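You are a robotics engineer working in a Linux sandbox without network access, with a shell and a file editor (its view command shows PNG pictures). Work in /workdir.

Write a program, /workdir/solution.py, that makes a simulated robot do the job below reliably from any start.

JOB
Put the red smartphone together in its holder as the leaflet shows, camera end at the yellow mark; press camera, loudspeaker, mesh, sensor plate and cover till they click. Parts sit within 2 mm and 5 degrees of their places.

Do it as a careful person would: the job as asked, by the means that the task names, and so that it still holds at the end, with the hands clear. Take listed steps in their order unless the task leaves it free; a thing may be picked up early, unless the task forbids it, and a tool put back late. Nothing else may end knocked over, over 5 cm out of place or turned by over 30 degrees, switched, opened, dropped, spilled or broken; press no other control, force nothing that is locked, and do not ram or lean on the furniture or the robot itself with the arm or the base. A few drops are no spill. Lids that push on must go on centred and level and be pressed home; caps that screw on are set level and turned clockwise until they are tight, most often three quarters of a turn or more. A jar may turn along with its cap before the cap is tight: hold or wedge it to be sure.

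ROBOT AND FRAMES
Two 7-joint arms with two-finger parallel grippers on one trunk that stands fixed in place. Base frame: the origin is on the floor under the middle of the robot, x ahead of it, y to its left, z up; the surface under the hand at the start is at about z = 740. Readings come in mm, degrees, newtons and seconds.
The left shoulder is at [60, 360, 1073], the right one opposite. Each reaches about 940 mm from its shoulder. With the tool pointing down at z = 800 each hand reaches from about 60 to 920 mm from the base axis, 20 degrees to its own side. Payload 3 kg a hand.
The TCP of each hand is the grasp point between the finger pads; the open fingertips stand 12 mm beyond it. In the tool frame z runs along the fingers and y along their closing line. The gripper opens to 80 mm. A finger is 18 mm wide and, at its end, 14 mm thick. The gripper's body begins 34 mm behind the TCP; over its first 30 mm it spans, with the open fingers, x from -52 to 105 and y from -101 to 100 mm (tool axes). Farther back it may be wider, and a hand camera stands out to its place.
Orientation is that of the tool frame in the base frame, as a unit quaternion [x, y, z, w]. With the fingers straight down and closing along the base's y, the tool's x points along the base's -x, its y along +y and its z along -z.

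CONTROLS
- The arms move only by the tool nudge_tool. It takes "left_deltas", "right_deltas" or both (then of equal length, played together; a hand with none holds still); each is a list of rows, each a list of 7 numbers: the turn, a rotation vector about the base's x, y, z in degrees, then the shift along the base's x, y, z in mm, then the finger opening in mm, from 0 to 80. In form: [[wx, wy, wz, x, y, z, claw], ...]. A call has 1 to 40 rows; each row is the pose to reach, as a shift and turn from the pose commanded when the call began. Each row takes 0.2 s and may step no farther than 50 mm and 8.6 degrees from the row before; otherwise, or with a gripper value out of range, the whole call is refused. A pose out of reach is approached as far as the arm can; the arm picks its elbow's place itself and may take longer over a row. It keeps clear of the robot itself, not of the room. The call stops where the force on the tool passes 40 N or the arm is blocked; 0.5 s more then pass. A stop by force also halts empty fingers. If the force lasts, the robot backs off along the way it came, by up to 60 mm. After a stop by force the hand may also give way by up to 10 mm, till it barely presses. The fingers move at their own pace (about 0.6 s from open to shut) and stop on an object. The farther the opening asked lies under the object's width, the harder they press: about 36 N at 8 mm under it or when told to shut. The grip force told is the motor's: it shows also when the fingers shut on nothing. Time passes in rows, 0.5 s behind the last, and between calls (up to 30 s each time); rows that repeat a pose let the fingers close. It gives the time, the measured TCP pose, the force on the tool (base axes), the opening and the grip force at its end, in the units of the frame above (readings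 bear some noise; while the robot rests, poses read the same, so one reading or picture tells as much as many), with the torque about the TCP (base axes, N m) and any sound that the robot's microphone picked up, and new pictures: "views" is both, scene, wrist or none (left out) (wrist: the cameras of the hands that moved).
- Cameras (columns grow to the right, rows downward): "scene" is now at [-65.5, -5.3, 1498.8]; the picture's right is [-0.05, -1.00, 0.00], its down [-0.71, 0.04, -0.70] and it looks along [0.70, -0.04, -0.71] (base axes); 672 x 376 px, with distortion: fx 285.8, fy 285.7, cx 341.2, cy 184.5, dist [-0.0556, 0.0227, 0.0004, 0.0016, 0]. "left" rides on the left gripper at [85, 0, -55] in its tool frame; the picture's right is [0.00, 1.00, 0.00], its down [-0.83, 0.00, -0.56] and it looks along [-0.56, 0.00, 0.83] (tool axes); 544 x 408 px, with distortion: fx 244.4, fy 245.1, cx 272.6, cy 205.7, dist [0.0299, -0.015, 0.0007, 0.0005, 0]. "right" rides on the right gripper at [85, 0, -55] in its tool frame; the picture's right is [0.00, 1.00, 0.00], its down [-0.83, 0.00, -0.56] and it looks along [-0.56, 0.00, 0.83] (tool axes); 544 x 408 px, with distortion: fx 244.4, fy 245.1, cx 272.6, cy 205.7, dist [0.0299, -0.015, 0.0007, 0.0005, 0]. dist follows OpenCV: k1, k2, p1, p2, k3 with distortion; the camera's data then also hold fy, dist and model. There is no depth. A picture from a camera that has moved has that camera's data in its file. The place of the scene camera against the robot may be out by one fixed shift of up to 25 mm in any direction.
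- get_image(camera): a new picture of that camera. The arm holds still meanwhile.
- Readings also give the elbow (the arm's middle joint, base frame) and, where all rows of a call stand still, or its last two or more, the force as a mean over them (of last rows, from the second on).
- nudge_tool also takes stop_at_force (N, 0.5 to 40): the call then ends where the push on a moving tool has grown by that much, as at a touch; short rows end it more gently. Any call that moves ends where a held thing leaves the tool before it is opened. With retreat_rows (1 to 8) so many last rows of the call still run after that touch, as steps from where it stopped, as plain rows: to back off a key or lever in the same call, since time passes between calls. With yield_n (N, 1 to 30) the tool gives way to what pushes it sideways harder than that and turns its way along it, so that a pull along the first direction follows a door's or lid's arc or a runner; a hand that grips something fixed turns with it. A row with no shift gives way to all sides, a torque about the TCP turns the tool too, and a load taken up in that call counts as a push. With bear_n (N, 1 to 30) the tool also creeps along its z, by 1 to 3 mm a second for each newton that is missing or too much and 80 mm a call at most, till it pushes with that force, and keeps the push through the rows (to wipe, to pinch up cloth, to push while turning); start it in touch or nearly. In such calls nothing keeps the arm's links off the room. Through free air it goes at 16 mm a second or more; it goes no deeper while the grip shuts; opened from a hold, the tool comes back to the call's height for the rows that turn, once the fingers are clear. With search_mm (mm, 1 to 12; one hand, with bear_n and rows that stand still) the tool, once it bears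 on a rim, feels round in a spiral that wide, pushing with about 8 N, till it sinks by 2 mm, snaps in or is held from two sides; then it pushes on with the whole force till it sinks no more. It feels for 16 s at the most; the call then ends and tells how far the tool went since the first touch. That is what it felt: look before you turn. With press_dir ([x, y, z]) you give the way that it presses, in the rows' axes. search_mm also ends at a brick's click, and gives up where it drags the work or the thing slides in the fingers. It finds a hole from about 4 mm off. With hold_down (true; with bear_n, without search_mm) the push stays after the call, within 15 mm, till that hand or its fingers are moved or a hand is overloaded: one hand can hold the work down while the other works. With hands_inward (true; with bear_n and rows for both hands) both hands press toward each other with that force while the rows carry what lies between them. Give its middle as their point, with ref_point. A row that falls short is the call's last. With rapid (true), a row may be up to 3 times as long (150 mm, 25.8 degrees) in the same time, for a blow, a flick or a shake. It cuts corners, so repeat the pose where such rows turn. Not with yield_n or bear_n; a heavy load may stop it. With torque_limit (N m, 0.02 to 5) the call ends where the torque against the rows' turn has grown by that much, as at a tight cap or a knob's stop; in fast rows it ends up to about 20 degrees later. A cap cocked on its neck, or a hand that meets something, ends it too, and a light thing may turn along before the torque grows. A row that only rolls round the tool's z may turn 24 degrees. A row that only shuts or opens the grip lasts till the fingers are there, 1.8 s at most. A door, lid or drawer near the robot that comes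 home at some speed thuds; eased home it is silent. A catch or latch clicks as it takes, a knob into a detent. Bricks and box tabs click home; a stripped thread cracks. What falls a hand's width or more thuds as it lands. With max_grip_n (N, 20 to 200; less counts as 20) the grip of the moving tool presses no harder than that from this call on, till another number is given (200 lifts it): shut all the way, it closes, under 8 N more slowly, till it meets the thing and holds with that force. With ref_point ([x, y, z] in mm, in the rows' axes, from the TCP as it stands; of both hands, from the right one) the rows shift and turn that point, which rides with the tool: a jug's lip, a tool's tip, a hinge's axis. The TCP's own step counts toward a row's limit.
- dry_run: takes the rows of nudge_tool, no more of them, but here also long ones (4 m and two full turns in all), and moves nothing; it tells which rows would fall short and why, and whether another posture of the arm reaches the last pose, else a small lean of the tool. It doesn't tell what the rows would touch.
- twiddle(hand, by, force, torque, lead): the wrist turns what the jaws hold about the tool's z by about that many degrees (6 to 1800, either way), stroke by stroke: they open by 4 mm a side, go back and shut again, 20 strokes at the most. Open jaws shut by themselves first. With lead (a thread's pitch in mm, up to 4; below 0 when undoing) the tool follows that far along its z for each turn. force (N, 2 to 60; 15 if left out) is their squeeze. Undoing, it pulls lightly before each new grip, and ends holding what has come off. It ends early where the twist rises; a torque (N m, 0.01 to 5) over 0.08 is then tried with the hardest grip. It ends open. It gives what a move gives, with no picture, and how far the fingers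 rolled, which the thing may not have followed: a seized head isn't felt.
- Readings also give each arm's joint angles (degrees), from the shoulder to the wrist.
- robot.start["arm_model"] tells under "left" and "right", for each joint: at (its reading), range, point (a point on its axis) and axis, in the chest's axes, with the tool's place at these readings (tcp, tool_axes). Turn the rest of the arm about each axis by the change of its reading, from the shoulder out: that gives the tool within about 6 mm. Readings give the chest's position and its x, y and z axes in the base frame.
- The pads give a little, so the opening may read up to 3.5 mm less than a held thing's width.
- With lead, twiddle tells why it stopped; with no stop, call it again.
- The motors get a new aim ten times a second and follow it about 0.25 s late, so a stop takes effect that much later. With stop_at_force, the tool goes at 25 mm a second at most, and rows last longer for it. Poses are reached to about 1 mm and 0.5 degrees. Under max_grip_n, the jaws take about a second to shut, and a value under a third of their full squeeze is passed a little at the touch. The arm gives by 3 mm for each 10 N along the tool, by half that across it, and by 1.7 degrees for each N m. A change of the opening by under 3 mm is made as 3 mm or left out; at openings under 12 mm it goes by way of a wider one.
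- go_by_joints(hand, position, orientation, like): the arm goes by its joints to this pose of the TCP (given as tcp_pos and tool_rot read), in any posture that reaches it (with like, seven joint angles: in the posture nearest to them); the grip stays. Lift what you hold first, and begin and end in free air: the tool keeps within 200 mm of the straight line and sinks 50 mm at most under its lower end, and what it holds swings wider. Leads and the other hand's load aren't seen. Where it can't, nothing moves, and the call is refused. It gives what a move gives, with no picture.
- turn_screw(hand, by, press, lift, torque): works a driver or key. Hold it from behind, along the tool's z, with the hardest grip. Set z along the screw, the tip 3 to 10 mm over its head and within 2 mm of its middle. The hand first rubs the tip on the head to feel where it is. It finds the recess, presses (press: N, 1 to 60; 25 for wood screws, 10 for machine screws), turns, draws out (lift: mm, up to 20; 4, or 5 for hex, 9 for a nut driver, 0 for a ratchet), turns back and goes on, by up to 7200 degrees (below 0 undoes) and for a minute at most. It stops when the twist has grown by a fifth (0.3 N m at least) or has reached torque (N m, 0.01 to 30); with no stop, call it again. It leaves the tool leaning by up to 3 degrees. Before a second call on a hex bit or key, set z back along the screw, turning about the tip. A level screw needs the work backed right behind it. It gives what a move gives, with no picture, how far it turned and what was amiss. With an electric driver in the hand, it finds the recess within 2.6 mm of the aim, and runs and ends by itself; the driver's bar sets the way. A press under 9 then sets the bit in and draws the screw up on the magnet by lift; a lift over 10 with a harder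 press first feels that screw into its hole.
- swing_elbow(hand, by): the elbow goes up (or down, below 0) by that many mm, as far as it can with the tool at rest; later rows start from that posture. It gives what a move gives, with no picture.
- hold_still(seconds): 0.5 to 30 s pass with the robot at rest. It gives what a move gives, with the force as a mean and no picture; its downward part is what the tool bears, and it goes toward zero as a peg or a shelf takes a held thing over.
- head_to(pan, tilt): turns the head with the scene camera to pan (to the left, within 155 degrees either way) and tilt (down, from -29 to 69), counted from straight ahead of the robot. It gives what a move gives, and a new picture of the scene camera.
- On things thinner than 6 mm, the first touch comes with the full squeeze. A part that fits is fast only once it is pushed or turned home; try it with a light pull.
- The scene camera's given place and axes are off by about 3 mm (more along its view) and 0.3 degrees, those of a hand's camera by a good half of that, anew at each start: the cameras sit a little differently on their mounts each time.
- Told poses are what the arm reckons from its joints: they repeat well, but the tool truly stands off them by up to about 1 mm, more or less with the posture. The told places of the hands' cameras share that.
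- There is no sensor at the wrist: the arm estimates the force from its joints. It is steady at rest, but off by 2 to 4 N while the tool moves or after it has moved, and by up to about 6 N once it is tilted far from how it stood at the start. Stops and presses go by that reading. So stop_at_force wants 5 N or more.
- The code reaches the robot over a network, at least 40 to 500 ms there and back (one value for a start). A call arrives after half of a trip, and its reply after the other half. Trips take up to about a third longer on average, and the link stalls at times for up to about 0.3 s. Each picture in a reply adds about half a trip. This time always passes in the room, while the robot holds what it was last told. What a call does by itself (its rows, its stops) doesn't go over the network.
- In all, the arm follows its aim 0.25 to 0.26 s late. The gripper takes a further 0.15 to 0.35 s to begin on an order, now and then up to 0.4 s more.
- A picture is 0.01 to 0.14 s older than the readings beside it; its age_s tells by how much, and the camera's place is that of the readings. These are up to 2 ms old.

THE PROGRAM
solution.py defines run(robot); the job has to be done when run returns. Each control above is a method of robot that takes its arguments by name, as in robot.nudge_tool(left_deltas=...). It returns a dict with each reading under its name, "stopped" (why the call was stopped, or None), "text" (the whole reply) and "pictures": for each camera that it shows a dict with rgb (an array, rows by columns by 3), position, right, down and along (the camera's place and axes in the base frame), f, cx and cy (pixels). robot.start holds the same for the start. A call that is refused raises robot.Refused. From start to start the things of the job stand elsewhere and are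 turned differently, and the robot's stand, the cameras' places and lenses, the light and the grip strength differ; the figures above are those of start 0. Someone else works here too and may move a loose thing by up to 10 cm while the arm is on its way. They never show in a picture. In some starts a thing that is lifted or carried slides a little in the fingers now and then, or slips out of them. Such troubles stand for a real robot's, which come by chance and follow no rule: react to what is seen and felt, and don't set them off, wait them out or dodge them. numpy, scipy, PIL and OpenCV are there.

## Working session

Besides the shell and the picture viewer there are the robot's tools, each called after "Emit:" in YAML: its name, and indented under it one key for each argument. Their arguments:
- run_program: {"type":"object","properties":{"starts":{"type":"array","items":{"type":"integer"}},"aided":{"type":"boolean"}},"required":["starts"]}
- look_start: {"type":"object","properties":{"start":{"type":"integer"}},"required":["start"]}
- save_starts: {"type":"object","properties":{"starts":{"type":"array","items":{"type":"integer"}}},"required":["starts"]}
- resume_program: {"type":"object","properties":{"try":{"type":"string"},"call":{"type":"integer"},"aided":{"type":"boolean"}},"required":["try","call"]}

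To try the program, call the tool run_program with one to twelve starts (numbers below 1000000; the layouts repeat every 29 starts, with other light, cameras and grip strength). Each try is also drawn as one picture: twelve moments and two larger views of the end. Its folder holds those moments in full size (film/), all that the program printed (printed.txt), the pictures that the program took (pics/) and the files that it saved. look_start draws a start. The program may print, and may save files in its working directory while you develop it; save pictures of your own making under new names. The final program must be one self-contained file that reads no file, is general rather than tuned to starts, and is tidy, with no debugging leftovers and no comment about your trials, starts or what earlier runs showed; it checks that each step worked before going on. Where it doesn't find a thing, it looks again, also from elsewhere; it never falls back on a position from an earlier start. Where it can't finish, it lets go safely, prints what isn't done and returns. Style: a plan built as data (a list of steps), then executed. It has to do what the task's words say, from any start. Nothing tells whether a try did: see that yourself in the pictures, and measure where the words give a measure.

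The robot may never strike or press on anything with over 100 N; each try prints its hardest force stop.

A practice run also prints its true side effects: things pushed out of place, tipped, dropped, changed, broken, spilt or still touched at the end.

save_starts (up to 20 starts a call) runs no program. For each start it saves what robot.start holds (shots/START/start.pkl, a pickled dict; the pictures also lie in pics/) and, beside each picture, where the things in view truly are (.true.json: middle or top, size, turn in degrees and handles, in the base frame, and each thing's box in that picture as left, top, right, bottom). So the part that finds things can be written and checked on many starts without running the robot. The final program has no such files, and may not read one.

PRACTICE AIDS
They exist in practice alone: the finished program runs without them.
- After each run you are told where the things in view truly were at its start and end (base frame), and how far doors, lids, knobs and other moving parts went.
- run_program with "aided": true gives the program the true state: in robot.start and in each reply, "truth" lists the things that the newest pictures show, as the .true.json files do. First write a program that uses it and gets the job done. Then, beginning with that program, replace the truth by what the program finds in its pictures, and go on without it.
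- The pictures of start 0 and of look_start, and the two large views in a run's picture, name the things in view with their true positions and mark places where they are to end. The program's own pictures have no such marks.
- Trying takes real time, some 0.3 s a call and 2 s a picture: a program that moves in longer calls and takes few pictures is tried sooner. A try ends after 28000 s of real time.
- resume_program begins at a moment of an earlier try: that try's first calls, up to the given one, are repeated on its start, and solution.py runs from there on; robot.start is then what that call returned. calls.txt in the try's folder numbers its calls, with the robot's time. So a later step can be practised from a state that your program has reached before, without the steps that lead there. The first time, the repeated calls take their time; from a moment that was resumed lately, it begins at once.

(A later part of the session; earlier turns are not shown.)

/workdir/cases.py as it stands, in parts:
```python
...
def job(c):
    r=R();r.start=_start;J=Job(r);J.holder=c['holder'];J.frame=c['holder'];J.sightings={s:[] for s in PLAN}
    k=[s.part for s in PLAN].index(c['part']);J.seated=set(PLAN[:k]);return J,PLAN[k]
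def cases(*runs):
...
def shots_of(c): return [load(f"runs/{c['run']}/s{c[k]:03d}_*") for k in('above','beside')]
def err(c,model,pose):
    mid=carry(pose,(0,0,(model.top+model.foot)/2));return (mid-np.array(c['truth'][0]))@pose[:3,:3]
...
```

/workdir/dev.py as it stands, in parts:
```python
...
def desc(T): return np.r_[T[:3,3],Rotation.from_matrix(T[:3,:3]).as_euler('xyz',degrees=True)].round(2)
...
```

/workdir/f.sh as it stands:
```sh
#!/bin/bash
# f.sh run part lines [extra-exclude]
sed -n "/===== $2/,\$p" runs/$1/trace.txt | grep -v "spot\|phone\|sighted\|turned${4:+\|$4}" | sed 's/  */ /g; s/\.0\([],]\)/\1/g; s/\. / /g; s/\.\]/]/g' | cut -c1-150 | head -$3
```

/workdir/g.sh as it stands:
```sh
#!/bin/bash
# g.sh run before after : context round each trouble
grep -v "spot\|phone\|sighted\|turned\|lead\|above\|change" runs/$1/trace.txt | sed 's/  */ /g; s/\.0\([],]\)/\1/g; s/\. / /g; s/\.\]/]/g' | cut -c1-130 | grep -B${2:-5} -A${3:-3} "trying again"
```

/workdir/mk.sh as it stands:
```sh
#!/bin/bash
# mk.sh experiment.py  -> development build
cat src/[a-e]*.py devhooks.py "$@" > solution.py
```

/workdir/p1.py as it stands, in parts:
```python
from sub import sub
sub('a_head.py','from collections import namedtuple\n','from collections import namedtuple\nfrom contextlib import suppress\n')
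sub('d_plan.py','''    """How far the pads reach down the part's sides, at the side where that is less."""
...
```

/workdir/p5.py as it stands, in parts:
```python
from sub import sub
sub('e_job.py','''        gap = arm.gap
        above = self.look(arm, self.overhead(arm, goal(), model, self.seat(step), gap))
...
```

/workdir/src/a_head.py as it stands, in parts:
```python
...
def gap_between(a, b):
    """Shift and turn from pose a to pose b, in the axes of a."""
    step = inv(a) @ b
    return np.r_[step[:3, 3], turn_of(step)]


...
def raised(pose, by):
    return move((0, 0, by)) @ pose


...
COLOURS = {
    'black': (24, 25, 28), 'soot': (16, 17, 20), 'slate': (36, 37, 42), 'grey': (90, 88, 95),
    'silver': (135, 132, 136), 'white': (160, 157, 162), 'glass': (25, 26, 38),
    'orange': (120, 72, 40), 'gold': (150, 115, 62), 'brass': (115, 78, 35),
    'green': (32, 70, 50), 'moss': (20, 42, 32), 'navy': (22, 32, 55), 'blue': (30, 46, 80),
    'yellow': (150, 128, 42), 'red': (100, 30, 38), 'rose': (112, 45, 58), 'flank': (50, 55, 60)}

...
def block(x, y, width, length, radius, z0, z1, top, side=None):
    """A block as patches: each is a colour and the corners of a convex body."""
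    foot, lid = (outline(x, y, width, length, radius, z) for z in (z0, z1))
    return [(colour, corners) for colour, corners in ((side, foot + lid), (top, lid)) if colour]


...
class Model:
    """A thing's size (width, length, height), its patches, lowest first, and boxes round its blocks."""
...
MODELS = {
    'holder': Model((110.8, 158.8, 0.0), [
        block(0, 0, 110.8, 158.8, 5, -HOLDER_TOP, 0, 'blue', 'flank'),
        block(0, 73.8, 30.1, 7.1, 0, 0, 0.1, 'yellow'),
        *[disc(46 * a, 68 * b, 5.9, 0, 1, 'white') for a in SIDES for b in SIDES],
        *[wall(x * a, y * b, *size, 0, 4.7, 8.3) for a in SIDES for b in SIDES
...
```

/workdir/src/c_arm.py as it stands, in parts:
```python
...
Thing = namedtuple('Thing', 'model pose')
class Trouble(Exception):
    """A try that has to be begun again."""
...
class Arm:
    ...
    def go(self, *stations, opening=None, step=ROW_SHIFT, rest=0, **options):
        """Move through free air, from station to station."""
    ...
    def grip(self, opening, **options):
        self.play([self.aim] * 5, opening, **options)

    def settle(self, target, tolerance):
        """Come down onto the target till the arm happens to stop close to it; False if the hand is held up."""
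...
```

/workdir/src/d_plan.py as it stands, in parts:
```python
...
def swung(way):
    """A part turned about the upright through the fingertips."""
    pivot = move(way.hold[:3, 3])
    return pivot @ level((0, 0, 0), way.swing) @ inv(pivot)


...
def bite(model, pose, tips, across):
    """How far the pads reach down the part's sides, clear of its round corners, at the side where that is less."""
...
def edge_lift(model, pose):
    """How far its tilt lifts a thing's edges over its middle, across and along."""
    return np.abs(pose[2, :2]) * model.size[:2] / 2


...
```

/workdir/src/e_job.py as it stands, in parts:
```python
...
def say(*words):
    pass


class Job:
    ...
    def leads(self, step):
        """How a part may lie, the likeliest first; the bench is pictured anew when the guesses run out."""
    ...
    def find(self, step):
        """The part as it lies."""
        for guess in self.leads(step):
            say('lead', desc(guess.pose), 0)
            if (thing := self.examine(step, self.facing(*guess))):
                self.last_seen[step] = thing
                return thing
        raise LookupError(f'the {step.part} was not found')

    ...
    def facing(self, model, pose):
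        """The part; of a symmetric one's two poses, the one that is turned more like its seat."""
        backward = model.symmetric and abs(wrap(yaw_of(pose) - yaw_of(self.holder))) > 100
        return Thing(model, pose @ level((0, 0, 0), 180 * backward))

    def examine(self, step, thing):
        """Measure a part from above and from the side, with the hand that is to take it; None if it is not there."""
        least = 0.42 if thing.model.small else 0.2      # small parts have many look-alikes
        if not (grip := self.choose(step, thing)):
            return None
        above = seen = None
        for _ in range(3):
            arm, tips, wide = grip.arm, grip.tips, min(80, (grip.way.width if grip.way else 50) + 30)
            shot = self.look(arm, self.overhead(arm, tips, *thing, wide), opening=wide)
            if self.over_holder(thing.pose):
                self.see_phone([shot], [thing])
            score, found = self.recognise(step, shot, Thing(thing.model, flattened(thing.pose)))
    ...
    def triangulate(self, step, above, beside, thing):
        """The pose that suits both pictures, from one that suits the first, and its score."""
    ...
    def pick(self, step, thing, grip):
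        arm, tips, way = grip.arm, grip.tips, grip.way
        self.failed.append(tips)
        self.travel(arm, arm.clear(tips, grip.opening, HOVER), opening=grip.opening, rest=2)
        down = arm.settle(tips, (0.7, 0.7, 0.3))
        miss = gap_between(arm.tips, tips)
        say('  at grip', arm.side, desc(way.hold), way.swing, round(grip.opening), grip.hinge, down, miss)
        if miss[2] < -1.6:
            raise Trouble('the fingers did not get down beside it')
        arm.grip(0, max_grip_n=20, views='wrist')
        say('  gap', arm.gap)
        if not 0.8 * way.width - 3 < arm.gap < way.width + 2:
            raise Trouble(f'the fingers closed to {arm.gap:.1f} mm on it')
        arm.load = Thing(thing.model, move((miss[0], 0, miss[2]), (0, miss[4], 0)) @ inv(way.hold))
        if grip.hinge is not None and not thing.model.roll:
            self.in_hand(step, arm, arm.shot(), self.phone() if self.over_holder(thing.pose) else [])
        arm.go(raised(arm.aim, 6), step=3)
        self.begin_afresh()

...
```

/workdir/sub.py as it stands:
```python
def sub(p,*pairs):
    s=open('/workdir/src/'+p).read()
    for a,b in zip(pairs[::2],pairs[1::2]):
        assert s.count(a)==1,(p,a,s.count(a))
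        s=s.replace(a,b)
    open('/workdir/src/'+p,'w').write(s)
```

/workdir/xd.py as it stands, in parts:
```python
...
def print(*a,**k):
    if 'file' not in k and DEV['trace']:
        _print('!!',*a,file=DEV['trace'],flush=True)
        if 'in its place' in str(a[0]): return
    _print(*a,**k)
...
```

```bash
cd /workdir && cp -r src old/src5 && cat > p6.py <<'EOF'
from sub import sub
sub('e_job.py',
"""        down = arm.settle(tips, (0.7, 0.7, 0.3))
        miss = gap_between(arm.tips, tips)
        say('  at grip', arm.side, desc(way.hold), way.swing, round(grip.opening), grip.hinge, down, miss)
        if miss[2] < -1.6:
            raise Trouble('the fingers did not get down beside it')
""",
"""        if not arm.settle(tips, (0.7, 0.7, 0.3)):
            say('  held up', gap_between(arm.tips, tips), bite(thing.model, thing.pose @ swung(way), arm.tips, way.across))
            if bite(thing.model, thing.pose @ swung(way), arm.tips, way.across) < 1.2:
                raise Trouble('the fingers did not get down beside it')
            arm.go(raised(arm.tips, 0.3))
        miss = gap_between(arm.tips, tips)
        say('  at grip', arm.side, desc(way.hold), way.swing, round(grip.opening), grip.hinge, miss)
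""")
EOF
python p6.py; cat dev.py | head -40; cat > t24.py <<'EOF'
from cases import *
import copy
C=[c for c in cases('027','028','026') if c['part']=='battery']
print(len(C))
COLOURS['ink']=(112,110,113);COLOURS['print']=(141,138,143)
old=MODELS['battery']
new=Model((51.4, 56.0, 5.6), [
    block(0, 0, 51.4, 56, 1.4, 0, 5.6, 'white', 'silver'),
    block(-11.15, 14, 20.3, 2.8, 0, 5.6, 5.6, 'ink'),
    block(-0.5, 7.3, 41.6, 2.4, 0, 5.6, 5.6, 'print'),
    *[block(-2.2, 0.6 - 3.24 * k, 38.3, 1.4, 0, 5.6, 5.6, 'print') for k in range(7)],
    block(0, 24.9, 51.4, 6.2, 0, 5.6, 5.6, 'orange')])
for c in C:
    J,step=job(c);a,b=shots_of(c);out=[]
    for m in(old,new):
        MODELS['battery']=m
        s,t=J.triangulate(step,a,b,Thing(m,c['seen'][1]))
        out.append(f"{s:.2f} {err(c,m,t.pose).round(1)} {edge_lift(*t).round(1)}")
    print(c['run'],c['above'],c['truth'][2],*out,sep=' | ')
EOF
python t24.py
```

```text
import pickle,sys,os
os.environ.setdefault('OMP_NUM_THREADS','1');os.environ.setdefault('OPENBLAS_NUM_THREADS','1')
import glob
for f in sorted(glob.glob('/workdir/src/[a-e]*.py')): exec(compile(open(f).read(),f,'exec'))
np.set_printoptions(precision=2,suppress=True,linewidth=200)
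def load(f):
    d=pickle.load(open(glob.glob(f)[0],'rb'));s=Shot.__new__(Shot);s.__dict__.update(d);s.rgb=s.rgb.astype(np.float32)
    for k in('clear','open_view'): setattr(s,k,np.unpackbits(d[k])[:s.rgb[...,0].size].reshape(s.rgb.shape[:2])>0)
    return s
def desc(T): return np.r_[T[:3,3],Rotation.from_matrix(T[:3,:3]).as_euler('xyz',degrees=True)].round(2)
def overlay(shot,items,sc=3,box=None,g=1.0,pad=14,mask=None,text=None):
    P=[p for m,T in items for p in faces(shot,m,T)]
    if box is None:
        A=np.vstack([p for _,p in faces(shot,*items[-1])]);lo=np.maximum(A.min(0)-pad,0).astype(int);hi=np.minimum(A.max(0)+pad,shot.rgb.shape[1::-1]).astype(int);box=(*lo,*hi)
    x0,y0,x1,y1=box
    src=shot.rgb*g
    if mask is not None: src=src*(0.5+0.5*mask[...,None])
    im=cv2.resize((255*np.clip(src[y0:y1,x0:x1]/255,0,1)**.7).astype(np.uint8),None,fx=sc,fy=sc,interpolation=cv2.INTER_CUBIC)
    for _,p in P:
        h=cv2.convexHull(p)[:,0];cv2.polylines(im,[np.clip(((h-[x0,y0]+.5)*sc-.5)*16,-1e6,1e6).astype(np.int32)],True,(0,255,0),1,cv2.LINE_AA,4)
    if shot.tips is not None: im=im[::-1,::-1].copy()
    if text: cv2.putText(im,text,(3,14),0,.5,(255,255,0),1,cv2.LINE_AA)
    return im
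def sheet(vis,f='m.png',W=1800):
    rows=[];cur=[]
    for v in vis:
        v=v[:,:W]
        if sum(c.shape[1]+2 for c in cur)+v.shape[1]>W: rows.append(cur);cur=[]
        cur.append(v)
    rows.append(cur);out=[]
    W=max(sum(c.shape[1]+2 for c in r) for r in rows)
    for r in rows:
        h=max(c.shape[0] for c in r);im=np.zeros((h+2,W,3),np.uint8);x=0
        for c in r: im[:c.shape[0],x:x+c.shape[1]]=c;x+=c.shape[1]+2
        out.append(im)
    cv2.imwrite(f,np.vstack(out)[...,::-1])
47
026_start7 | 168 | 0 | 0.40 [-0.   0.3 -0.5] [0.  0.1] | 0.51 [-0.1  0.2 -0.4] [0. 0.]
026_start7 | 173 | 0 | 0.28 [-0.2 -0.7 -0.2] [0. 0.] | 0.40 [-0.1 -0.8 -0.1] [0.  0.1]
027_start31 | 77 | 0 | 0.59 [ 0.3 -0.1 -0.2] [0.1 0.3] | 0.72 [ 0.3 -0.2 -0.1] [0.1 0.3]
027_start31 | 82 | 0 | 0.35 [0.8 0.4 0.1] [0.1 0.2] | 0.52 [0.8 0.4 0.3] [0.  0.1]
027_start31 | 92 | 0 | 0.28 [-0.2 -0.2  0.1] [0.1 0.2] | 0.44 [-0.2 -0.3  0.2] [0.  0.1]
027_start34 | 77 | 0 | 0.56 [-0.3 -0.3  0.2] [0.  0.3] | 0.69 [-0.3 -0.4  0.3] [0.  0.3]
027_start34 | 82 | 0 | 0.35 [ 0.  -0.4  0.3] [0.  0.2] | 0.50 [ 0.  -0.4  0.4] [0.  0.2]
027_start34 | 90 | 0 | 0.32 [ 0.1 -0.2  0.2] [0.  0.3] | 0.49 [ 0.1 -0.1  0.2] [0.  0.2]
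027_start40 | 95 | 0 | 0.57 [ 0.1 -0.1 -0.5] [0.  0.3] | 0.70 [ 0.2 -0.  -0.4] [0.  0.3]
027_start40 | 100 | 0 | 0.39 [-0.5 -0.1  0.3] [0.  0.2] | 0.52 [-0.5 -0.2  0.4] [0.1 0.2]
027_start40 | 110 | 0 | 0.29 [ 0.3 -0.3 -0.1] [0.1 0.2] | 0.39 [ 0.3 -0.3  0.1] [0.1 0.1]
027_start41 | 77 | 0 | 0.51 [0.7 0.  0.4] [0.  0.2] | 0.62 [ 0.7 -0.   0.5] [0.1 0.1]
027_start41 | 82 | 0 | 0.34 [ 0.1 -0.4  0.7] [0.1 0.1] | 0.44 [ 0.1 -0.4  0.9] [0.2 0. ]
027_start41 | 90 | 0 | 0.29 [ 0.3 -0.5  0.5] [0.1 0.1] | 0.33 [ 0.3 -0.5  0.5] [0.2 0.1]
027_start44 | 94 | 0 | 0.50 [-0.1 -0.5 -0.4] [0.  0.1] | 0.62 [-0.1 -0.2 -0.5] [0. 0.]
027_start44 | 99 | 0 | 0.41 [-0.5  0.6 -0.1] [0.1 0.1] | 0.56 [-0.5  0.7 -0.2] [0.1 0.2]
027_start44 | 104 | 0 | 0.35 [-0.1 -0.3  0.3] [0.1 0.1] | 0.52 [-0.1 -0.4  0.4] [0.  0.1]
027_start44 | 112 | 0 | 0.32 [-0.3 -0.4  0.2] [0.1 0.1] | 0.48 [-0.3 -0.4  0.4] [0.1 0.1]
027_start49 | 80 | 0 | 0.61 [1.3 0.6 0.1] [0.1 0.1] | 0.62 [1.3 0.5 0.5] [0.  0.3]
027_start49 | 85 | 0 | 0.31 [0.5 0.  0.3] [0.  0.1] | 0.44 [ 0.5 -0.   0.5] [0.  0.1]
027_start49 | 93 | 0 | 0.30 [ 0.2 -0.1  0.4] [0.2 0.1] | 0.42 [ 0.2 -0.1  0.5] [0.1 0.1]
027_start51 | 96 | 0 | 0.41 [-0.7  0.4  0.3] [0.  0.2] | 0.54 [-0.7  0.3  0.5] [0.  0.2]
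027_start51 | 101 | 0 | 0.29 [0.3 0.4 0.4] [0.1 0.2] | 0.43 [0.3 0.4 0.5] [0.1 0.1]
027_start51 | 109 | 0 | 0.28 [0.2 0.1 0.7] [0.1 0.1] | 0.39 [0.2 0.1 0.8] [0.1 0. ]
027_start57 | 81 | 0 | 0.57 [-0.9  0.  -0.5] [0.1 0.3] | 0.69 [-0.9  0.1 -0.5] [0.1 0.2]
027_start57 | 86 | 2 | 0.40 [-0.2 -0.1 -0.5] [0.  0.6] | 0.50 [-0.2 -0.2 -0.3] [0.1 0.7]
027_start57 | 91 | 0 | 0.34 [-0.8  0.2 -0.3] [0.  0.2] | 0.47 [-0.8  0.1 -0.1] [0.  0.2]
027_start57 | 103 | 0 | 0.34 [-0.6  0.2 -0.3] [0.1 0.3] | 0.53 [-0.6  0.2 -0.3] [0.1 0.3]
028_start62 | 380 | 0 | 0.61 [-0.9  0.  -0.2] [0.  0.3] | 0.72 [-0.9 -0.  -0. ] [0.  0.3]
028_start62 | 385 | 0 | 0.34 [-1.2 -0.6  0.2] [0. 0.] | 0.52 [-1.2 -1.   0.4] [0.  0.1]
028_start63 | 251 | 0 | 0.63 [0.1 0.5 0.1] [0.1 0.2] | 0.75 [0.1 0.5 0.2] [0.1 0.2]
028_start63 | 256 | 0 | 0.27 [0.3 0.2 0.3] [0.1 0.2] | 0.38 [0.4 0.1 0.5] [0.1 0.1]
028_start71 | 246 | 0 | 0.57 [1.  0.6 0.6] [0.1 0.3] | 0.69 [1.  0.5 0.7] [0.1 0.3]
028_start71 | 250 | 6 | 0.51 [ 1.3  1.1 -0.7] [2.6 0.3] | 0.60 [ 1.3  0.9 -0.4] [2.7 0.2]
028_start71 | 252 | 6 | 0.46 [1.3 1.5 0.1] [2.7 0.1] | 0.49 [1.3 1.2 0.3] [2.9 0.4]
028_start71 | 255 | 6 | 0.44 [ 0.8  0.8 -0. ] [2.7 0.1] | 0.47 [0.9 0.6 0.2] [2.7 0.4]
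028_start71 | 257 | 6 | 0.48 [1.1 0.5 0.1] [2.7 0.1] | 0.52 [1.1 0.3 0.2] [2.7 0.4]
028_start71 | 259 | 6 | 0.49 [ 0.8  0.7 -0. ] [2.7 0. ] | 0.52 [0.8 0.5 0.1] [2.7 0.3]
028_start71 | 261 | 0 | 0.46 [-0.  -0.2 -0.3] [0.1 0.1] | 0.59 [ 0.  -0.4  0. ] [0. 0.]
028_start71 | 264 | 10 | 0.16 [ -1.2   3.2 -11.5] [2.1 1.5] | 0.06 [ -1.3   3.1 -11.7] [2.1 1.5]
028_start71 | 275 | 10 | 0.43 [ 0.6  6.8 -0.7] [0.1 5. ] | 0.33 [ 0.5  6.9 -0.7] [0.1 5. ]
028_start71 | 280 | 5 | 0.36 [-0.2  0.1 -0.5] [0.  2.6] | 0.34 [-0.2 -0.  -0.5] [0.  2.6]
028_start71 | 285 | 0 | 0.33 [-0.5  0.1 -0.2] [0.1 0.2] | 0.49 [-0.5 -0.  -0. ] [0.1 0.1]
028_start86 | 121 | 0 | 0.60 [-0.6 -0.2  0.2] [0.  0.2] | 0.70 [-0.6 -0.1  0.3] [0.  0.1]
028_start86 | 124 | 18 | 0.17 [ 2.4  1.9 -5.7] [3.5 0.8] | 0.02 [ 3.9  2.6 -7.6] [2.8 0.9]
028_start86 | 135 | 16 | 0.34 [-2.5  0.3 -0.2] [5.7 0.9] | 0.36 [-2.7 -0.1 -0. ] [5.8 0.3]
028_start86 | 140 | 0 | 0.33 [-0.5  0.3  0.6] [0.1 0.1] | 0.48 [-0.5  0.2  0.8] [0. 0.]
```

```bash
cd /workdir && cat > p7.py <<'EOF'
from sub import sub
sub('a_head.py',
"""        block(0, 0, 51.4, 56, 1.4, 0, 5.6, 'white', 'silver'),
""",
"""        block(0, 0, 51.4, 56, 1.4, 0, 5.6, 'white', 'silver'),
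        block(-11.15, 14, 20.3, 2.8, 0, 5.6, 5.6, 'ink'), block(-0.5, 7.3, 41.6, 2.4, 0, 5.6, 5.6, 'print'),
        *[block(-2.2, 0.6 - 3.24 * k, 38.3, 1.4, 0, 5.6, 5.6, 'print') for k in range(7)],
""",
"""'flank': (50, 55, 60)}""","""'flank': (50, 55, 60),
    'ink': (112, 110, 113), 'print': (141, 138, 143)}""")
sub('e_job.py',
"""        \"\"\"The part as it lies.\"\"\"
        for guess in self.leads(step):
            say('lead', desc(guess.pose), 0)
            if (thing := self.examine(step, self.facing(*guess))):
""",
"""        \"\"\"The part as it lies; a small one has many look-alikes, so at first it has to match well.\"\"\"
        for misses, guess in enumerate(self.leads(step)):
            say('lead', desc(guess.pose), 0)
            least = max(0.36, 0.42 - 0.005 * misses) if guess.model.small else 0.2
            if (thing := self.examine(step, self.facing(*guess), least)):
""",
"""    def examine(self, step, thing):""","""    def examine(self, step, thing, least):""",
"""        least = 0.42 if thing.model.small else 0.2      # small parts have many look-alikes
""","")
EOF
python p7.py && ./mk.sh xd.py && python -c "import ast;ast.parse(open('solution.py').read())" && cat devhooks.py; du -sh runs; df -h . | tail -1
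```

```text
# ---- development helpers
import pickle, time
np.set_printoptions(precision=2, suppress=True, linewidth=200)
def desc(T): return np.r_[T[:3,3],Rotation.from_matrix(T[:3,:3]).as_euler('xyz',degrees=True)].round(2)
def extra(o): return ' | '.join(l for l in o['text'].split('\n') if l and not l.startswith(('left_','right_','chest','head','time','truth')))[:300]
class Logged:
    def __init__(s, robot):
        s.r=robot; s.start=robot.start; s.Refused=robot.Refused; s.n=0; s.log=open('log.txt','w'); s.t0=time.time(); s.truth={}; s.see(robot.start)
    def see(s,o):
        for t in o.get('truth',[]) or []: s.truth[t['name']]=t
    def __getattr__(s,name):
        def call(**kw):
            t=time.time(); o=getattr(s.r,name)(**kw); s.n+=1; s.see(o)
            side='left' if 'left_deltas' in kw or kw.get('hand')=='left' else 'right'
            rows=kw.get(side+'_deltas')
            k={a:b for a,b in kw.items() if not a.endswith('deltas')}
            print(f"#{s.n} {name} {side} t={o.get('time_s')} real={time.time()-s.t0:.0f}/{time.time()-t:.1f}", (len(rows),np.array(rows[-1])) if rows else '', k, 'at',o.get(side+'_tcp_pos'),'F',o.get(side+'_ft_force'),'w',o.get(side+'_grip_width'),o.get(side+'_finger_force'),extra(o) if name!='get_image' else '',file=s.log,flush=True)
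            return o
        return call
SHOTS=[0]
def keep(shot,name):
    SHOTS[0]+=1
    d=dict(shot.__dict__);d.pop('picture',0);d['rgb']=np.clip(shot.rgb,0,255).round().astype(np.uint8);d['clear']=np.packbits(shot.clear);d['open_view']=np.packbits(shot.open_view)
    pickle.dump(d,open(f's{SHOTS[0]:03d}_{name.replace(" ","_")}.pkl','wb'));return shot
4.5G	runs
/dev/vda        252G  6.0G   76G   8% /
```

Emit:
run_program:
  starts: [37,39,50,42,32,43,48,54]
  aided: true

```text
start 37: the program ran to its end; ended at 599 s after 229 calls; force stops 0; side effects: none; picture: runs/029_start37/film.png
truly, at the start (base frame, mm): compact phone frame middle [733.0, 240.0, 752.0], turned -88.0 degrees; earpiece middle [668.0, -203.0, 752.0], turned -85.0 degrees; vibration motor middle [618.0, -204.0, 752.0], turned -91.0 degrees; charging port board middle [720.0, -201.0, 752.0], turned -91.0 degrees; small main board middle [825.0, -198.0, 752.0], turned -86.0 degrees; compact battery middle [807.0, -117.0, 753.0], turned -90.0 degrees; twin camera middle [733.0, -119.0, 753.0], turned -92.0 degrees; loudspeaker middle [677.0, -120.0, 752.0], turned -85.0 degrees; slotted speaker mesh middle [621.0, -122.0, 751.0], turned -88.0 degrees; fingerprint sensor plate middle [771.0, -200.0, 750.0], turned -90.0 degrees; compact back cover middle [590.0, 79.0, 745.0], turned 15.0 degrees; parts mat middle [733.0, 196.0, 745.0], turned -90.0 degrees; new small screen middle [640.0, -320.0, 752.0], turned -90.0 degrees; parts mat middle [728.0, -320.0, 745.0], turned -90.0 degrees; keypad middle [712.0, -455.0, 762.0], turned -90.0 degrees; parts mat middle [718.0, -161.0, 745.0], turned -88.0 degrees
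truly, at the end (base frame, mm): compact phone frame middle [748.0, 20.0, 754.0], turned -90.0 degrees; earpiece middle [800.0, 13.0, 758.0], turned -90.0 degrees; vibration motor middle [800.0, -1.0, 758.0], turned -90.0 degrees; charging port board middle [698.0, 33.0, 757.0], turned -91.0 degrees; compact battery middle [738.0, 20.0, 758.0], turned -90.0 degrees; twin camera middle [800.0, 34.0, 759.0], turned -91.0 degrees; loudspeaker middle [698.0, 6.0, 758.0], turned -90.0 degrees; slotted speaker mesh middle [694.0, 6.0, 761.0], turned -90.0 degrees; fingerprint sensor plate middle [780.0, 20.0, 760.0], turned -89.0 degrees; compact back cover middle [748.0, 20.0, 759.0], turned -90.0 degrees; new small screen middle [640.0, -320.0, 752.0], turned -90.0 degrees; keypad middle [712.0, -455.0, 762.0], turned -90.0 degrees; front cover middle [738.0, -455.0, 760.0], turned -90.0 degrees; cracked small screen middle [764.0, -455.0, 760.0], turned -90.0 degrees; parts mat middle [728.0, -320.0, 745.0], turned -90.0 degrees; red scrap tray middle [738.0, -585.0, 751.0], turned -90.0 degrees
motor: the fingers did not get down beside it; trying again
calls 229 real 565

start 39: the program ran to its end; ended at 531 s after 257 calls; force stops 0; side effects: none; picture: runs/029_start39/film.png
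truly, at the start (base frame, mm): compact phone frame middle [722.0, 174.0, 752.0], turned -84.0 degrees; earpiece middle [641.0, -240.0, 752.0], turned -77.0 degrees; vibration motor middle [592.0, -249.0, 752.0], turned -83.0 degrees; charging port board middle [692.0, -231.0, 752.0], turned -83.0 degrees; small main board middle [796.0, -212.0, 752.0], turned -78.0 degrees; compact battery middle [766.0, -134.0, 753.0], turned -82.0 degrees; twin camera middle [693.0, -147.0, 753.0], turned -84.0 degrees; loudspeaker middle [638.0, -157.0, 752.0], turned -77.0 degrees; slotted speaker mesh middle [583.0, -168.0, 751.0], turned -80.0 degrees; fingerprint sensor plate middle [743.0, -221.0, 750.0], turned -82.0 degrees; compact back cover middle [829.0, 75.0, 747.0], turned -85.0 degrees; new small screen middle [640.0, -370.0, 752.0], turned -90.0 degrees; parts mat middle [725.0, 130.0, 745.0], turned -86.0 degrees; parts mat middle [685.0, -192.0, 745.0], turned -80.0 degrees; parts mat middle [728.0, -370.0, 745.0], turned -90.0 degrees; keypad middle [712.0, -505.0, 762.0], turned -90.0 degrees
truly, at the end (base frame, mm): compact phone frame middle [748.0, -30.0, 754.0], turned -90.0 degrees; compact back cover middle [748.0, -30.0, 759.0], turned -90.0 degrees; new small screen middle [640.0, -370.0, 752.0], turned -90.0 degrees; keypad middle [712.0, -505.0, 762.0], turned -90.0 degrees; front cover middle [738.0, -505.0, 760.0], turned -90.0 degrees; parts mat middle [728.0, -370.0, 745.0], turned -90.0 degrees; cracked small screen middle [764.0, -505.0, 760.0], turned -90.0 degrees; red scrap tray middle [738.0, -635.0, 751.0], turned -90.0 degrees; parts mat middle [685.0, -192.0, 745.0], turned -80.0 degrees; parts mat middle [725.0, 130.0, 745.0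], turned -86.0 degrees
motor: the right arm stopped in row 10 (right hand): the held thing left the tool; trying again
battery: the right arm stopped in row 6 (right hand): the held thing left the tool; trying again
calls 257 real 565

start 50: the program ran to its end; ended at 514 s after 223 calls; force stops 0; side effects: none; picture: runs/029_start50/film.png
truly, at the start (base frame, mm): compact phone frame middle [723.0, 234.0, 752.0], turned -87.0 degrees; earpiece middle [644.0, -190.0, 752.0], turned -87.0 degrees; vibration motor middle [594.0, -190.0, 752.0], turned -93.0 degrees; charging port board middle [696.0, -190.0, 752.0], turned -93.0 degrees; small main board middle [802.0, -189.0, 752.0], turned -88.0 degrees; compact battery middle [786.0, -107.0, 753.0], turned -92.0 degrees; twin camera middle [712.0, -108.0, 753.0], turned -94.0 degrees; loudspeaker middle [656.0, -108.0, 752.0], turned -87.0 degrees; slotted speaker mesh middle [600.0, -108.0, 751.0], turned -90.0 degrees; fingerprint sensor plate middle [748.0, -190.0, 750.0], turned -92.0 degrees; compact back cover middle [604.0, 109.0, 747.0], turned -85.0 degrees; parts mat middle [723.0, 190.0, 745.0], turned -89.0 degrees; new small screen middle [640.0, -320.0, 752.0], turned -90.0 degrees; parts mat middle [728.0, -320.0, 745.0], turned -90.0 degrees; keypad middle [712.0, -455.0, 762.0], turned -90.0 degrees; front cover middle [738.0, -455.0, 760.0], turned -90.0 degrees
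truly, at the end (base frame, mm): compact phone frame middle [748.0, 20.0, 754.0], turned -90.0 degrees; compact back cover middle [748.0, 20.0, 759.0], turned -90.0 degrees; new small screen middle [640.0, -320.0, 752.0], turned -90.0 degrees; keypad middle [712.0, -455.0, 762.0], turned -90.0 degrees; front cover middle [738.0, -455.0, 760.0], turned -90.0 degrees; cracked small screen middle [764.0, -455.0, 760.0], turned -90.0 degrees; parts mat middle [728.0, -320.0, 745.0], turned -90.0 degrees; red scrap tray middle [738.0, -585.0, 751.0], turned -90.0 degrees; parts mat middle [723.0, 190.0, 745.0], turned -89.0 degrees; parts mat middle [696.0, -150.0, 745.0], turned -90.0 degrees
calls 223 real 534

start 42: the program ran to its end; ended at 531 s after 231 calls; force stops 0; side effects: none; picture: runs/029_start42/film.png
truly, at the start (base frame, mm): compact phone frame middle [716.0, 292.0, 752.0], turned -89.0 degrees; earpiece middle [651.0, -158.0, 752.0], turned -85.0 degrees; vibration motor middle [601.0, -160.0, 752.0], turned -91.0 degrees; charging port board middle [703.0, -157.0, 752.0], turned -91.0 degrees; small main board middle [809.0, -154.0, 752.0], turned -86.0 degrees; compact battery middle [790.0, -72.0, 753.0], turned -90.0 degrees; twin camera middle [716.0, -75.0, 753.0], turned -92.0 degrees; loudspeaker middle [660.0, -76.0, 752.0], turned -85.0 degrees; slotted speaker mesh middle [604.0, -78.0, 751.0], turned -88.0 degrees; fingerprint sensor plate middle [755.0, -155.0, 750.0], turned -90.0 degrees; compact back cover middle [783.0, 171.0, 747.0], turned -80.0 degrees; new small screen middle [640.0, -270.0, 752.0], turned -90.0 degrees; parts mat middle [715.0, 248.0, 745.0], turned -91.0 degrees; parts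 mat middle [728.0, -270.0, 745.0], turned -90.0 degrees; parts mat middle [702.0, -117.0, 745.0], turned -88.0 degrees; keypad middle [712.0, -405.0, 762.0], turned -90.0 degrees
truly, at the end (base frame, mm): compact phone frame middle [748.0, 70.0, 754.0], turned -90.0 degrees; compact back cover middle [748.0, 70.0, 759.0], turned -90.0 degrees; keypad middle [712.0, -405.0, 762.0], turned -90.0 degrees; new small screen middle [640.0, -270.0, 752.0], turned -90.0 degrees; front cover middle [738.0, -405.0, 760.0], turned -90.0 degrees; cracked small screen middle [764.0, -405.0, 760.0], turned -90.0 degrees; red scrap tray middle [738.0, -535.0, 751.0], turned -90.0 degrees; parts mat middle [728.0, -270.0, 745.0], turned -90.0 degrees; parts mat middle [715.0, 248.0, 745.0], turned -91.0 degrees
calls 231 real 544

start 32: the program ran to its end; ended at 629 s after 272 calls; force stops 0; side effects: none; picture: runs/029_start32/film.png
truly, at the start (base frame, mm): compact phone frame middle [664.0, 277.0, 752.0], turned -89.0 degrees; earpiece middle [612.0, -148.0, 752.0], turned -87.0 degrees; vibration motor middle [562.0, -147.0, 752.0], turned -93.0 degrees; charging port board middle [664.0, -148.0, 752.0], turned -93.0 degrees; small main board middle [770.0, -149.0, 752.0], turned -88.0 degrees; compact battery middle [755.0, -67.0, 753.0], turned -92.0 degrees; twin camera middle [681.0, -66.0, 753.0], turned -94.0 degrees; loudspeaker middle [625.0, -66.0, 752.0], turned -87.0 degrees; slotted speaker mesh middle [569.0, -65.0, 751.0], turned -90.0 degrees; fingerprint sensor plate middle [716.0, -149.0, 750.0], turned -92.0 degrees; compact back cover middle [598.0, 49.0, 745.0], turned 88.0 degrees; new small screen middle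 [640.0, -270.0, 752.0], turned -90.0 degrees; parts mat middle [728.0, -270.0, 745.0], turned -90.0 degrees; parts mat middle [663.0, 233.0, 745.0], turned -91.0 degrees; parts mat middle [664.0, -108.0, 745.0], turned -90.0 degrees; keypad middle [712.0, -405.0, 762.0], turned -90.0 degrees
truly, at the end (base frame, mm): compact phone frame middle [748.0, 70.0, 754.0], turned -90.0 degrees; compact back cover middle [748.0, 70.0, 759.0], turned -90.0 degrees; keypad middle [712.0, -405.0, 762.0], turned -90.0 degrees; new small screen middle [640.0, -270.0, 752.0], turned -90.0 degrees; front cover middle [738.0, -405.0, 760.0], turned -90.0 degrees; cracked small screen middle [764.0, -405.0, 760.0], turned -90.0 degrees; red scrap tray middle [738.0, -535.0, 751.0], turned -90.0 degrees; parts mat middle [663.0, 233.0, 745.0], turned -91.0 degrees; parts mat middle [728.0, -270.0, 745.0], turned -90.0 degrees; parts mat middle [664.0, -108.0, 745.0], turned -90.0 degrees
earpiece: the fingers did not get down beside it; trying again
earpiece: the fingers did not get down beside it; trying again
earpiece: the fingers did not get down beside it; trying again
earpiece: the fingers did not get down beside it; trying again
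calls 272 real 620

start 43: the program ran to its end; ended at 741 s after 289 calls; force stops 0; side effects: none; picture: runs/029_start43/film.png
truly, at the start (base frame, mm): compact phone frame middle [704.0, 170.0, 752.0], turned -75.0 degrees; earpiece middle [694.0, -233.0, 752.0], turned -83.0 degrees; vibration motor middle [644.0, -237.0, 752.0], turned -89.0 degrees; charging port board middle [745.0, -230.0, 752.0], turned -89.0 degrees; small main board middle [851.0, -222.0, 752.0], turned -84.0 degrees; compact battery middle [829.0, -142.0, 753.0], turned -88.0 degrees; twin camera middle [756.0, -147.0, 753.0], turned -90.0 degrees; loudspeaker middle [700.0, -151.0, 752.0], turned -83.0 degrees; slotted speaker mesh middle [644.0, -154.0, 751.0], turned -86.0 degrees; fingerprint sensor plate middle [797.0, -226.0, 750.0], turned -88.0 degrees; compact back cover middle [781.0, 89.0, 748.0], turned -66.0 degrees; new small screen middle [640.0, -370.0, 752.0], turned -90.0 degrees; parts mat middle [728.0, -370.0, 745.0], turned -90.0 degrees; parts mat middle [714.0, 127.0, 745.0], turned -77.0 degrees; parts mat middle [743.0, -190.0, 745.0], turned -86.0 degrees; keypad middle [712.0, -505.0, 762.0], turned -90.0 degrees
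truly, at the end (base frame, mm): compact phone frame middle [748.0, -30.0, 754.0], turned -90.0 degrees; compact back cover middle [748.0, -30.0, 759.0], turned -90.0 degrees; new small screen middle [640.0, -370.0, 752.0], turned -90.0 degrees; keypad middle [712.0, -505.0, 762.0], turned -90.0 degrees; front cover middle [738.0, -505.0, 760.0], turned -90.0 degrees; parts mat middle [728.0, -370.0, 745.0], turned -90.0 degrees; cracked small screen middle [764.0, -505.0, 760.0], turned -90.0 degrees; red scrap tray middle [738.0, -635.0, 751.0], turned -90.0 degrees; parts mat middle [743.0, -190.0, 745.0], turned -86.0 degrees; parts mat middle [714.0, 127.0, 745.0], turned -77.0 degrees
mesh: the right arm stopped in row 8 (right hand): the held thing left the tool; trying again
calls 289 real 810

start 48: the program ran to its end; ended at 752 s after 274 calls; force stops 0; side effects: none; picture: runs/029_start48/film.png
truly, at the start (base frame, mm): compact phone frame middle [719.0, 191.0, 752.0], turned -89.0 degrees; earpiece middle [687.0, -248.0, 752.0], turned -78.0 degrees; vibration motor middle [638.0, -256.0, 752.0], turned -84.0 degrees; charging port board middle [739.0, -240.0, 752.0], turned -84.0 degrees; small main board middle [844.0, -224.0, 752.0], turned -79.0 degrees; compact battery middle [815.0, -146.0, 753.0], turned -83.0 degrees; twin camera middle [742.0, -157.0, 753.0], turned -85.0 degrees; loudspeaker middle [687.0, -165.0, 752.0], turned -78.0 degrees; slotted speaker mesh middle [632.0, -174.0, 751.0], turned -81.0 degrees; fingerprint sensor plate middle [790.0, -232.0, 750.0], turned -83.0 degrees; compact back cover middle [614.0, -13.0, 745.0], turned 17.0 degrees; parts mat middle [718.0, 147.0, 745.0],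 turned -91.0 degrees; new small screen middle [640.0, -370.0, 752.0], turned -90.0 degrees; parts mat middle [733.0, -201.0, 745.0], turned -81.0 degrees; parts mat middle [728.0, -370.0, 745.0], turned -90.0 degrees
truly, at the end (base frame, mm): compact phone frame middle [748.0, -30.0, 754.0], turned -90.0 degrees; earpiece middle [799.0, -37.0, 758.0], turned -90.0 degrees; vibration motor middle [799.0, -51.0, 758.0], turned -90.0 degrees; small main board middle [779.0, -31.0, 757.0], turned -90.0 degrees; compact battery middle [738.0, -30.0, 758.0], turned -90.0 degrees; twin camera middle [800.0, -17.0, 759.0], turned -90.0 degrees; compact back cover middle [748.0, -30.0, 759.0], turned -90.0 degrees; new small screen middle [640.0, -370.0, 752.0], turned -90.0 degrees; keypad middle [712.0, -505.0, 762.0], turned -90.0 degrees; front cover middle [738.0, -505.0, 760.0], turned -90.0 degrees; parts mat middle [728.0, -370.0, 745.0], turned -90.0 degrees; cracked small screen middle [764.0, -505.0, 760.0], turned -90.0 degrees; red scrap tray middle [738.0, -635.0, 751.0], turned -90.0 degrees; parts mat middle [733.0, -201.0, 745.0], turned -81.0 degrees; parts mat middle [718.0, 147.0, 745.0], turned -91.0 degrees
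calls 274 real 829

start 54: the program ran to its end; ended at 493 s after 227 calls; force stops 0; side effects: none; picture: runs/029_start54/film.png
truly, at the start (base frame, mm): compact phone frame middle [641.0, 181.0, 752.0], turned -88.0 degrees; earpiece middle [627.0, -213.0, 752.0], turned -88.0 degrees; vibration motor middle [577.0, -212.0, 752.0], turned -94.0 degrees; charging port board middle [679.0, -214.0, 752.0], turned -94.0 degrees; small main board middle [785.0, -216.0, 752.0], turned -89.0 degrees; compact battery middle [770.0, -134.0, 753.0], turned -93.0 degrees; twin camera middle [696.0, -133.0, 753.0], turned -95.0 degrees; loudspeaker middle [640.0, -132.0, 752.0], turned -88.0 degrees; slotted speaker mesh middle [584.0, -130.0, 751.0], turned -91.0 degrees; fingerprint sensor plate middle [731.0, -215.0, 750.0], turned -93.0 degrees; compact back cover middle [685.0, 73.0, 748.0], turned 123.0 degrees; parts mat middle [641.0, 137.0, 745.0], turned -90.0 degrees; parts mat middle [679.0, -174.0, 745.0], turned -91.0 degrees; new small screen middle [640.0, -370.0, 752.0], turned -90.0 degrees; parts mat middle [728.0, -370.0, 745.0], turned -90.0 degrees
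truly, at the end (base frame, mm): compact phone frame middle [748.0, -30.0, 754.0], turned -90.0 degrees; small main board middle [779.0, -31.0, 757.0], turned -90.0 degrees; compact battery middle [737.0, -30.0, 758.0], turned -90.0 degrees; twin camera middle [800.0, -16.0, 759.0], turned -90.0 degrees; compact back cover middle [748.0, -30.0, 759.0], turned -90.0 degrees; new small screen middle [640.0, -370.0, 752.0], turned -90.0 degrees; keypad middle [712.0, -505.0, 762.0], turned -90.0 degrees; parts mat middle [728.0, -370.0, 745.0], turned -90.0 degrees; front cover middle [738.0, -505.0, 760.0], turned -90.0 degrees; cracked small screen middle [764.0, -505.0, 760.0], turned -90.0 degrees; red scrap tray middle [738.0, -635.0, 751.0], turned -90.0 degrees; parts mat middle [679.0, -174.0, 745.0], turned -91.0 degrees; parts mat middle [641.0, 137.0, 745.0], turned -90.0 degrees
calls 227 real 539
```

```bash
cd /workdir && ./f.sh 029_start32 earpiece 50; echo; ./g.sh 029_start37 6 3; for r in 37 39 50 42 32 43 48 54; do echo $r $(grep -c "placed" runs/029_start$r/trace.txt) $(grep -c "held up" runs/029_start$r/trace.txt) $(grep -c "drag" runs/029_start$r/trace.txt) $(grep -c "aside" runs/029_start$r/trace.txt) $(grep -c "pressed" runs/029_start$r/trace.txt); done
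```

```text
#54 ===== earpiece real 129
#54 lead [ 612.76 -147.51 750 0 0 90 ] 0
#55 [s026] ([612, -148, 752], -87, 0, [750, 755])
#55 above left 0 [ 612.57 -148.2 749.68 -0.29 4.73 92.29] 0.78
#56 [s027] ([612, -148, 752], -87, 0, [750, 755])
#56 both 0 [ 612.45 -147.8 749.98 0.17 0.95 92.25] 0.76 lift [0.09 0.02]
#58 at grip left [ 0 0 2.2 0 0 -0 ] 0 27 2 [ 0.11 0.05 -0.12 -0.01 -0.49 -0.18]
#59 gap 11.8
#59 [s028] ([612, -148, 754], -88, 1, [751, 756])
#59 true-held [ 0.16 -0.51 1.22] tilt 1 exp 0.0
#59 held [ 0.02 0.1 1.18 -0 0.05 -0 ] 0.71
#61 [s029] ([800, 63, 767], -90, 1, [764, 769])
#61 true-held [-0.12 -0.47 -0.26] tilt 1 exp 1.9
#61 held [-0 -0.04 0.07 0 -1.51 0 ] 0.72
#65 placed None [-0 0.25 2.03 0.19 0.56 0 ]
#67 lead [800.08 63.84 755.9 0 0 -90.05] 0
#68 [s030] ([800, 64, 758], -89, 0, [755, 760])
#68 above left 0 [799.84 63.71 755.84 0.25 -1.41 -89.08] 0.8
#69 [s031] ([800, 64, 758], -89, 0, [755, 760])
#69 both 0 [799.95 63.57 755.43 0.52 -1.51 -88.97] 0.83 lift [0.15 0.06]
#69 SITS? [-0.07 0.2 -0.23 0.54 -1.5 0.97] proud -0.03
!! earpiece: in its place
#69 ===== motor real 158
#69 lead [ 562.76 -147.51 750 0 0 90 ] 0
#70 [s032] ([562, -147, 752], -93, 0, [750, 755])
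#70 above left 0 [ 562.56 -147.6 749.96 4.14 -4.53 -92.37] 0.76
#71 [s033] ([562, -147, 752], -93, 0, [750, 755])
#71 both 0 [ 562.3 -147.25 750.34 1.27 -1.69 -92.96] 0.78 lift [0.15 0.14]
#73 at grip left [ 1.8 0 2.8 0 0 -0 ] 0 27 7 [-0.22 -0.11 0.04 0 -0.16 -0.18]
#74 gap 11.8
#74 [s034] ([562, -147, 753], -94, 1, [751, 756])
#74 true-held [-0.13 -0.4 0.06] tilt 1 exp 0.0
#74 held [-0 0.04 0.55 -0 -0.39 -0 ] 0.57
#76 [s035] ([799, 50, 767], -90, 6, [763, 770])
#76 true-held [-0.08 -0.33 0.33] tilt 6 exp 7.1
#76 held [ 0 -0 -0.04 -0 1.38 0 ] 0.51
#82 placed None [-0.27 0.06 1.2 0.21 0.28 0.3 ]
#84 lead [799.85 50.1 755.56 0 0 -89.94] 0
#85 [s036] ([801, 50, 758], -90, 0, [755, 760])
#85 above left 0 [801.09 50.39 755.54 0.53 0.67 -90.15] 0.73
#86 [s037] ([801, 50, 758], -90, 0, [755, 760])
#86 both 0 [801.09 50.25 755.26 0.6 -0.16 -89.98] 0.55 lift [0.01 0.07]
#86 SITS? [-0.25 0.33 -0.29 0.6 -0.16 0.02] proud -0.21
!! motor: in its place
#86 ===== loudspeaker real 191
#86 lead [626.55 -65.76 750 0 0 -90 ] 0
#87 [s038] ([625, -66, 752], -87, 0, [750, 755])
#87 above left 0 [625.09 -65.81 749.91 -0.28 1.76 -87.8 ] 0.72
#88 [s039] ([625, -66, 752], -87, 0, [750, 755])
#88 both 0 [625.07 -66.03 749.61 -0.08 0.29 -87.74] 0.66 lift [0.06 0.01]

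#193 ===== motor real 436
#194 [s076] ([799, 0, 758], -90, 0, [755, 760])
#195 [s077] ([799, 0, 758], -90, 0, [755, 760])
#195 both 0 [799.1 0.97 755.75 0.55 1.12 -90.26] 0.49 lift [0.1 0.06]
#195 SITS? [-2.01 -1.51 1.53 0.55 1.12 -0.17] proud 1.7
#197 held up [-0.74 -1.18 -3.71 0.02 0.36 0.22] -3.0395540144700597
!! motor: the fingers did not get down beside it; trying again
#202 [s078] ([799, 0, 758], -90, 0, [755, 760])
#203 [s079] ([799, 0, 758], -90, 0, [755, 760])
#203 both 0 [799.18 0.22 755 -0.44 1.38 -89.52] 0.63 lift [0.13 0.05]
37 11 1 0 0 6
39 11 0 0 0 5
50 11 0 0 0 6
42 11 0 0 0 6
32 11 4 0 0 5
43 11 0 0 0 6
48 11 0 0 0 6
54 11 0 0 0 5
```

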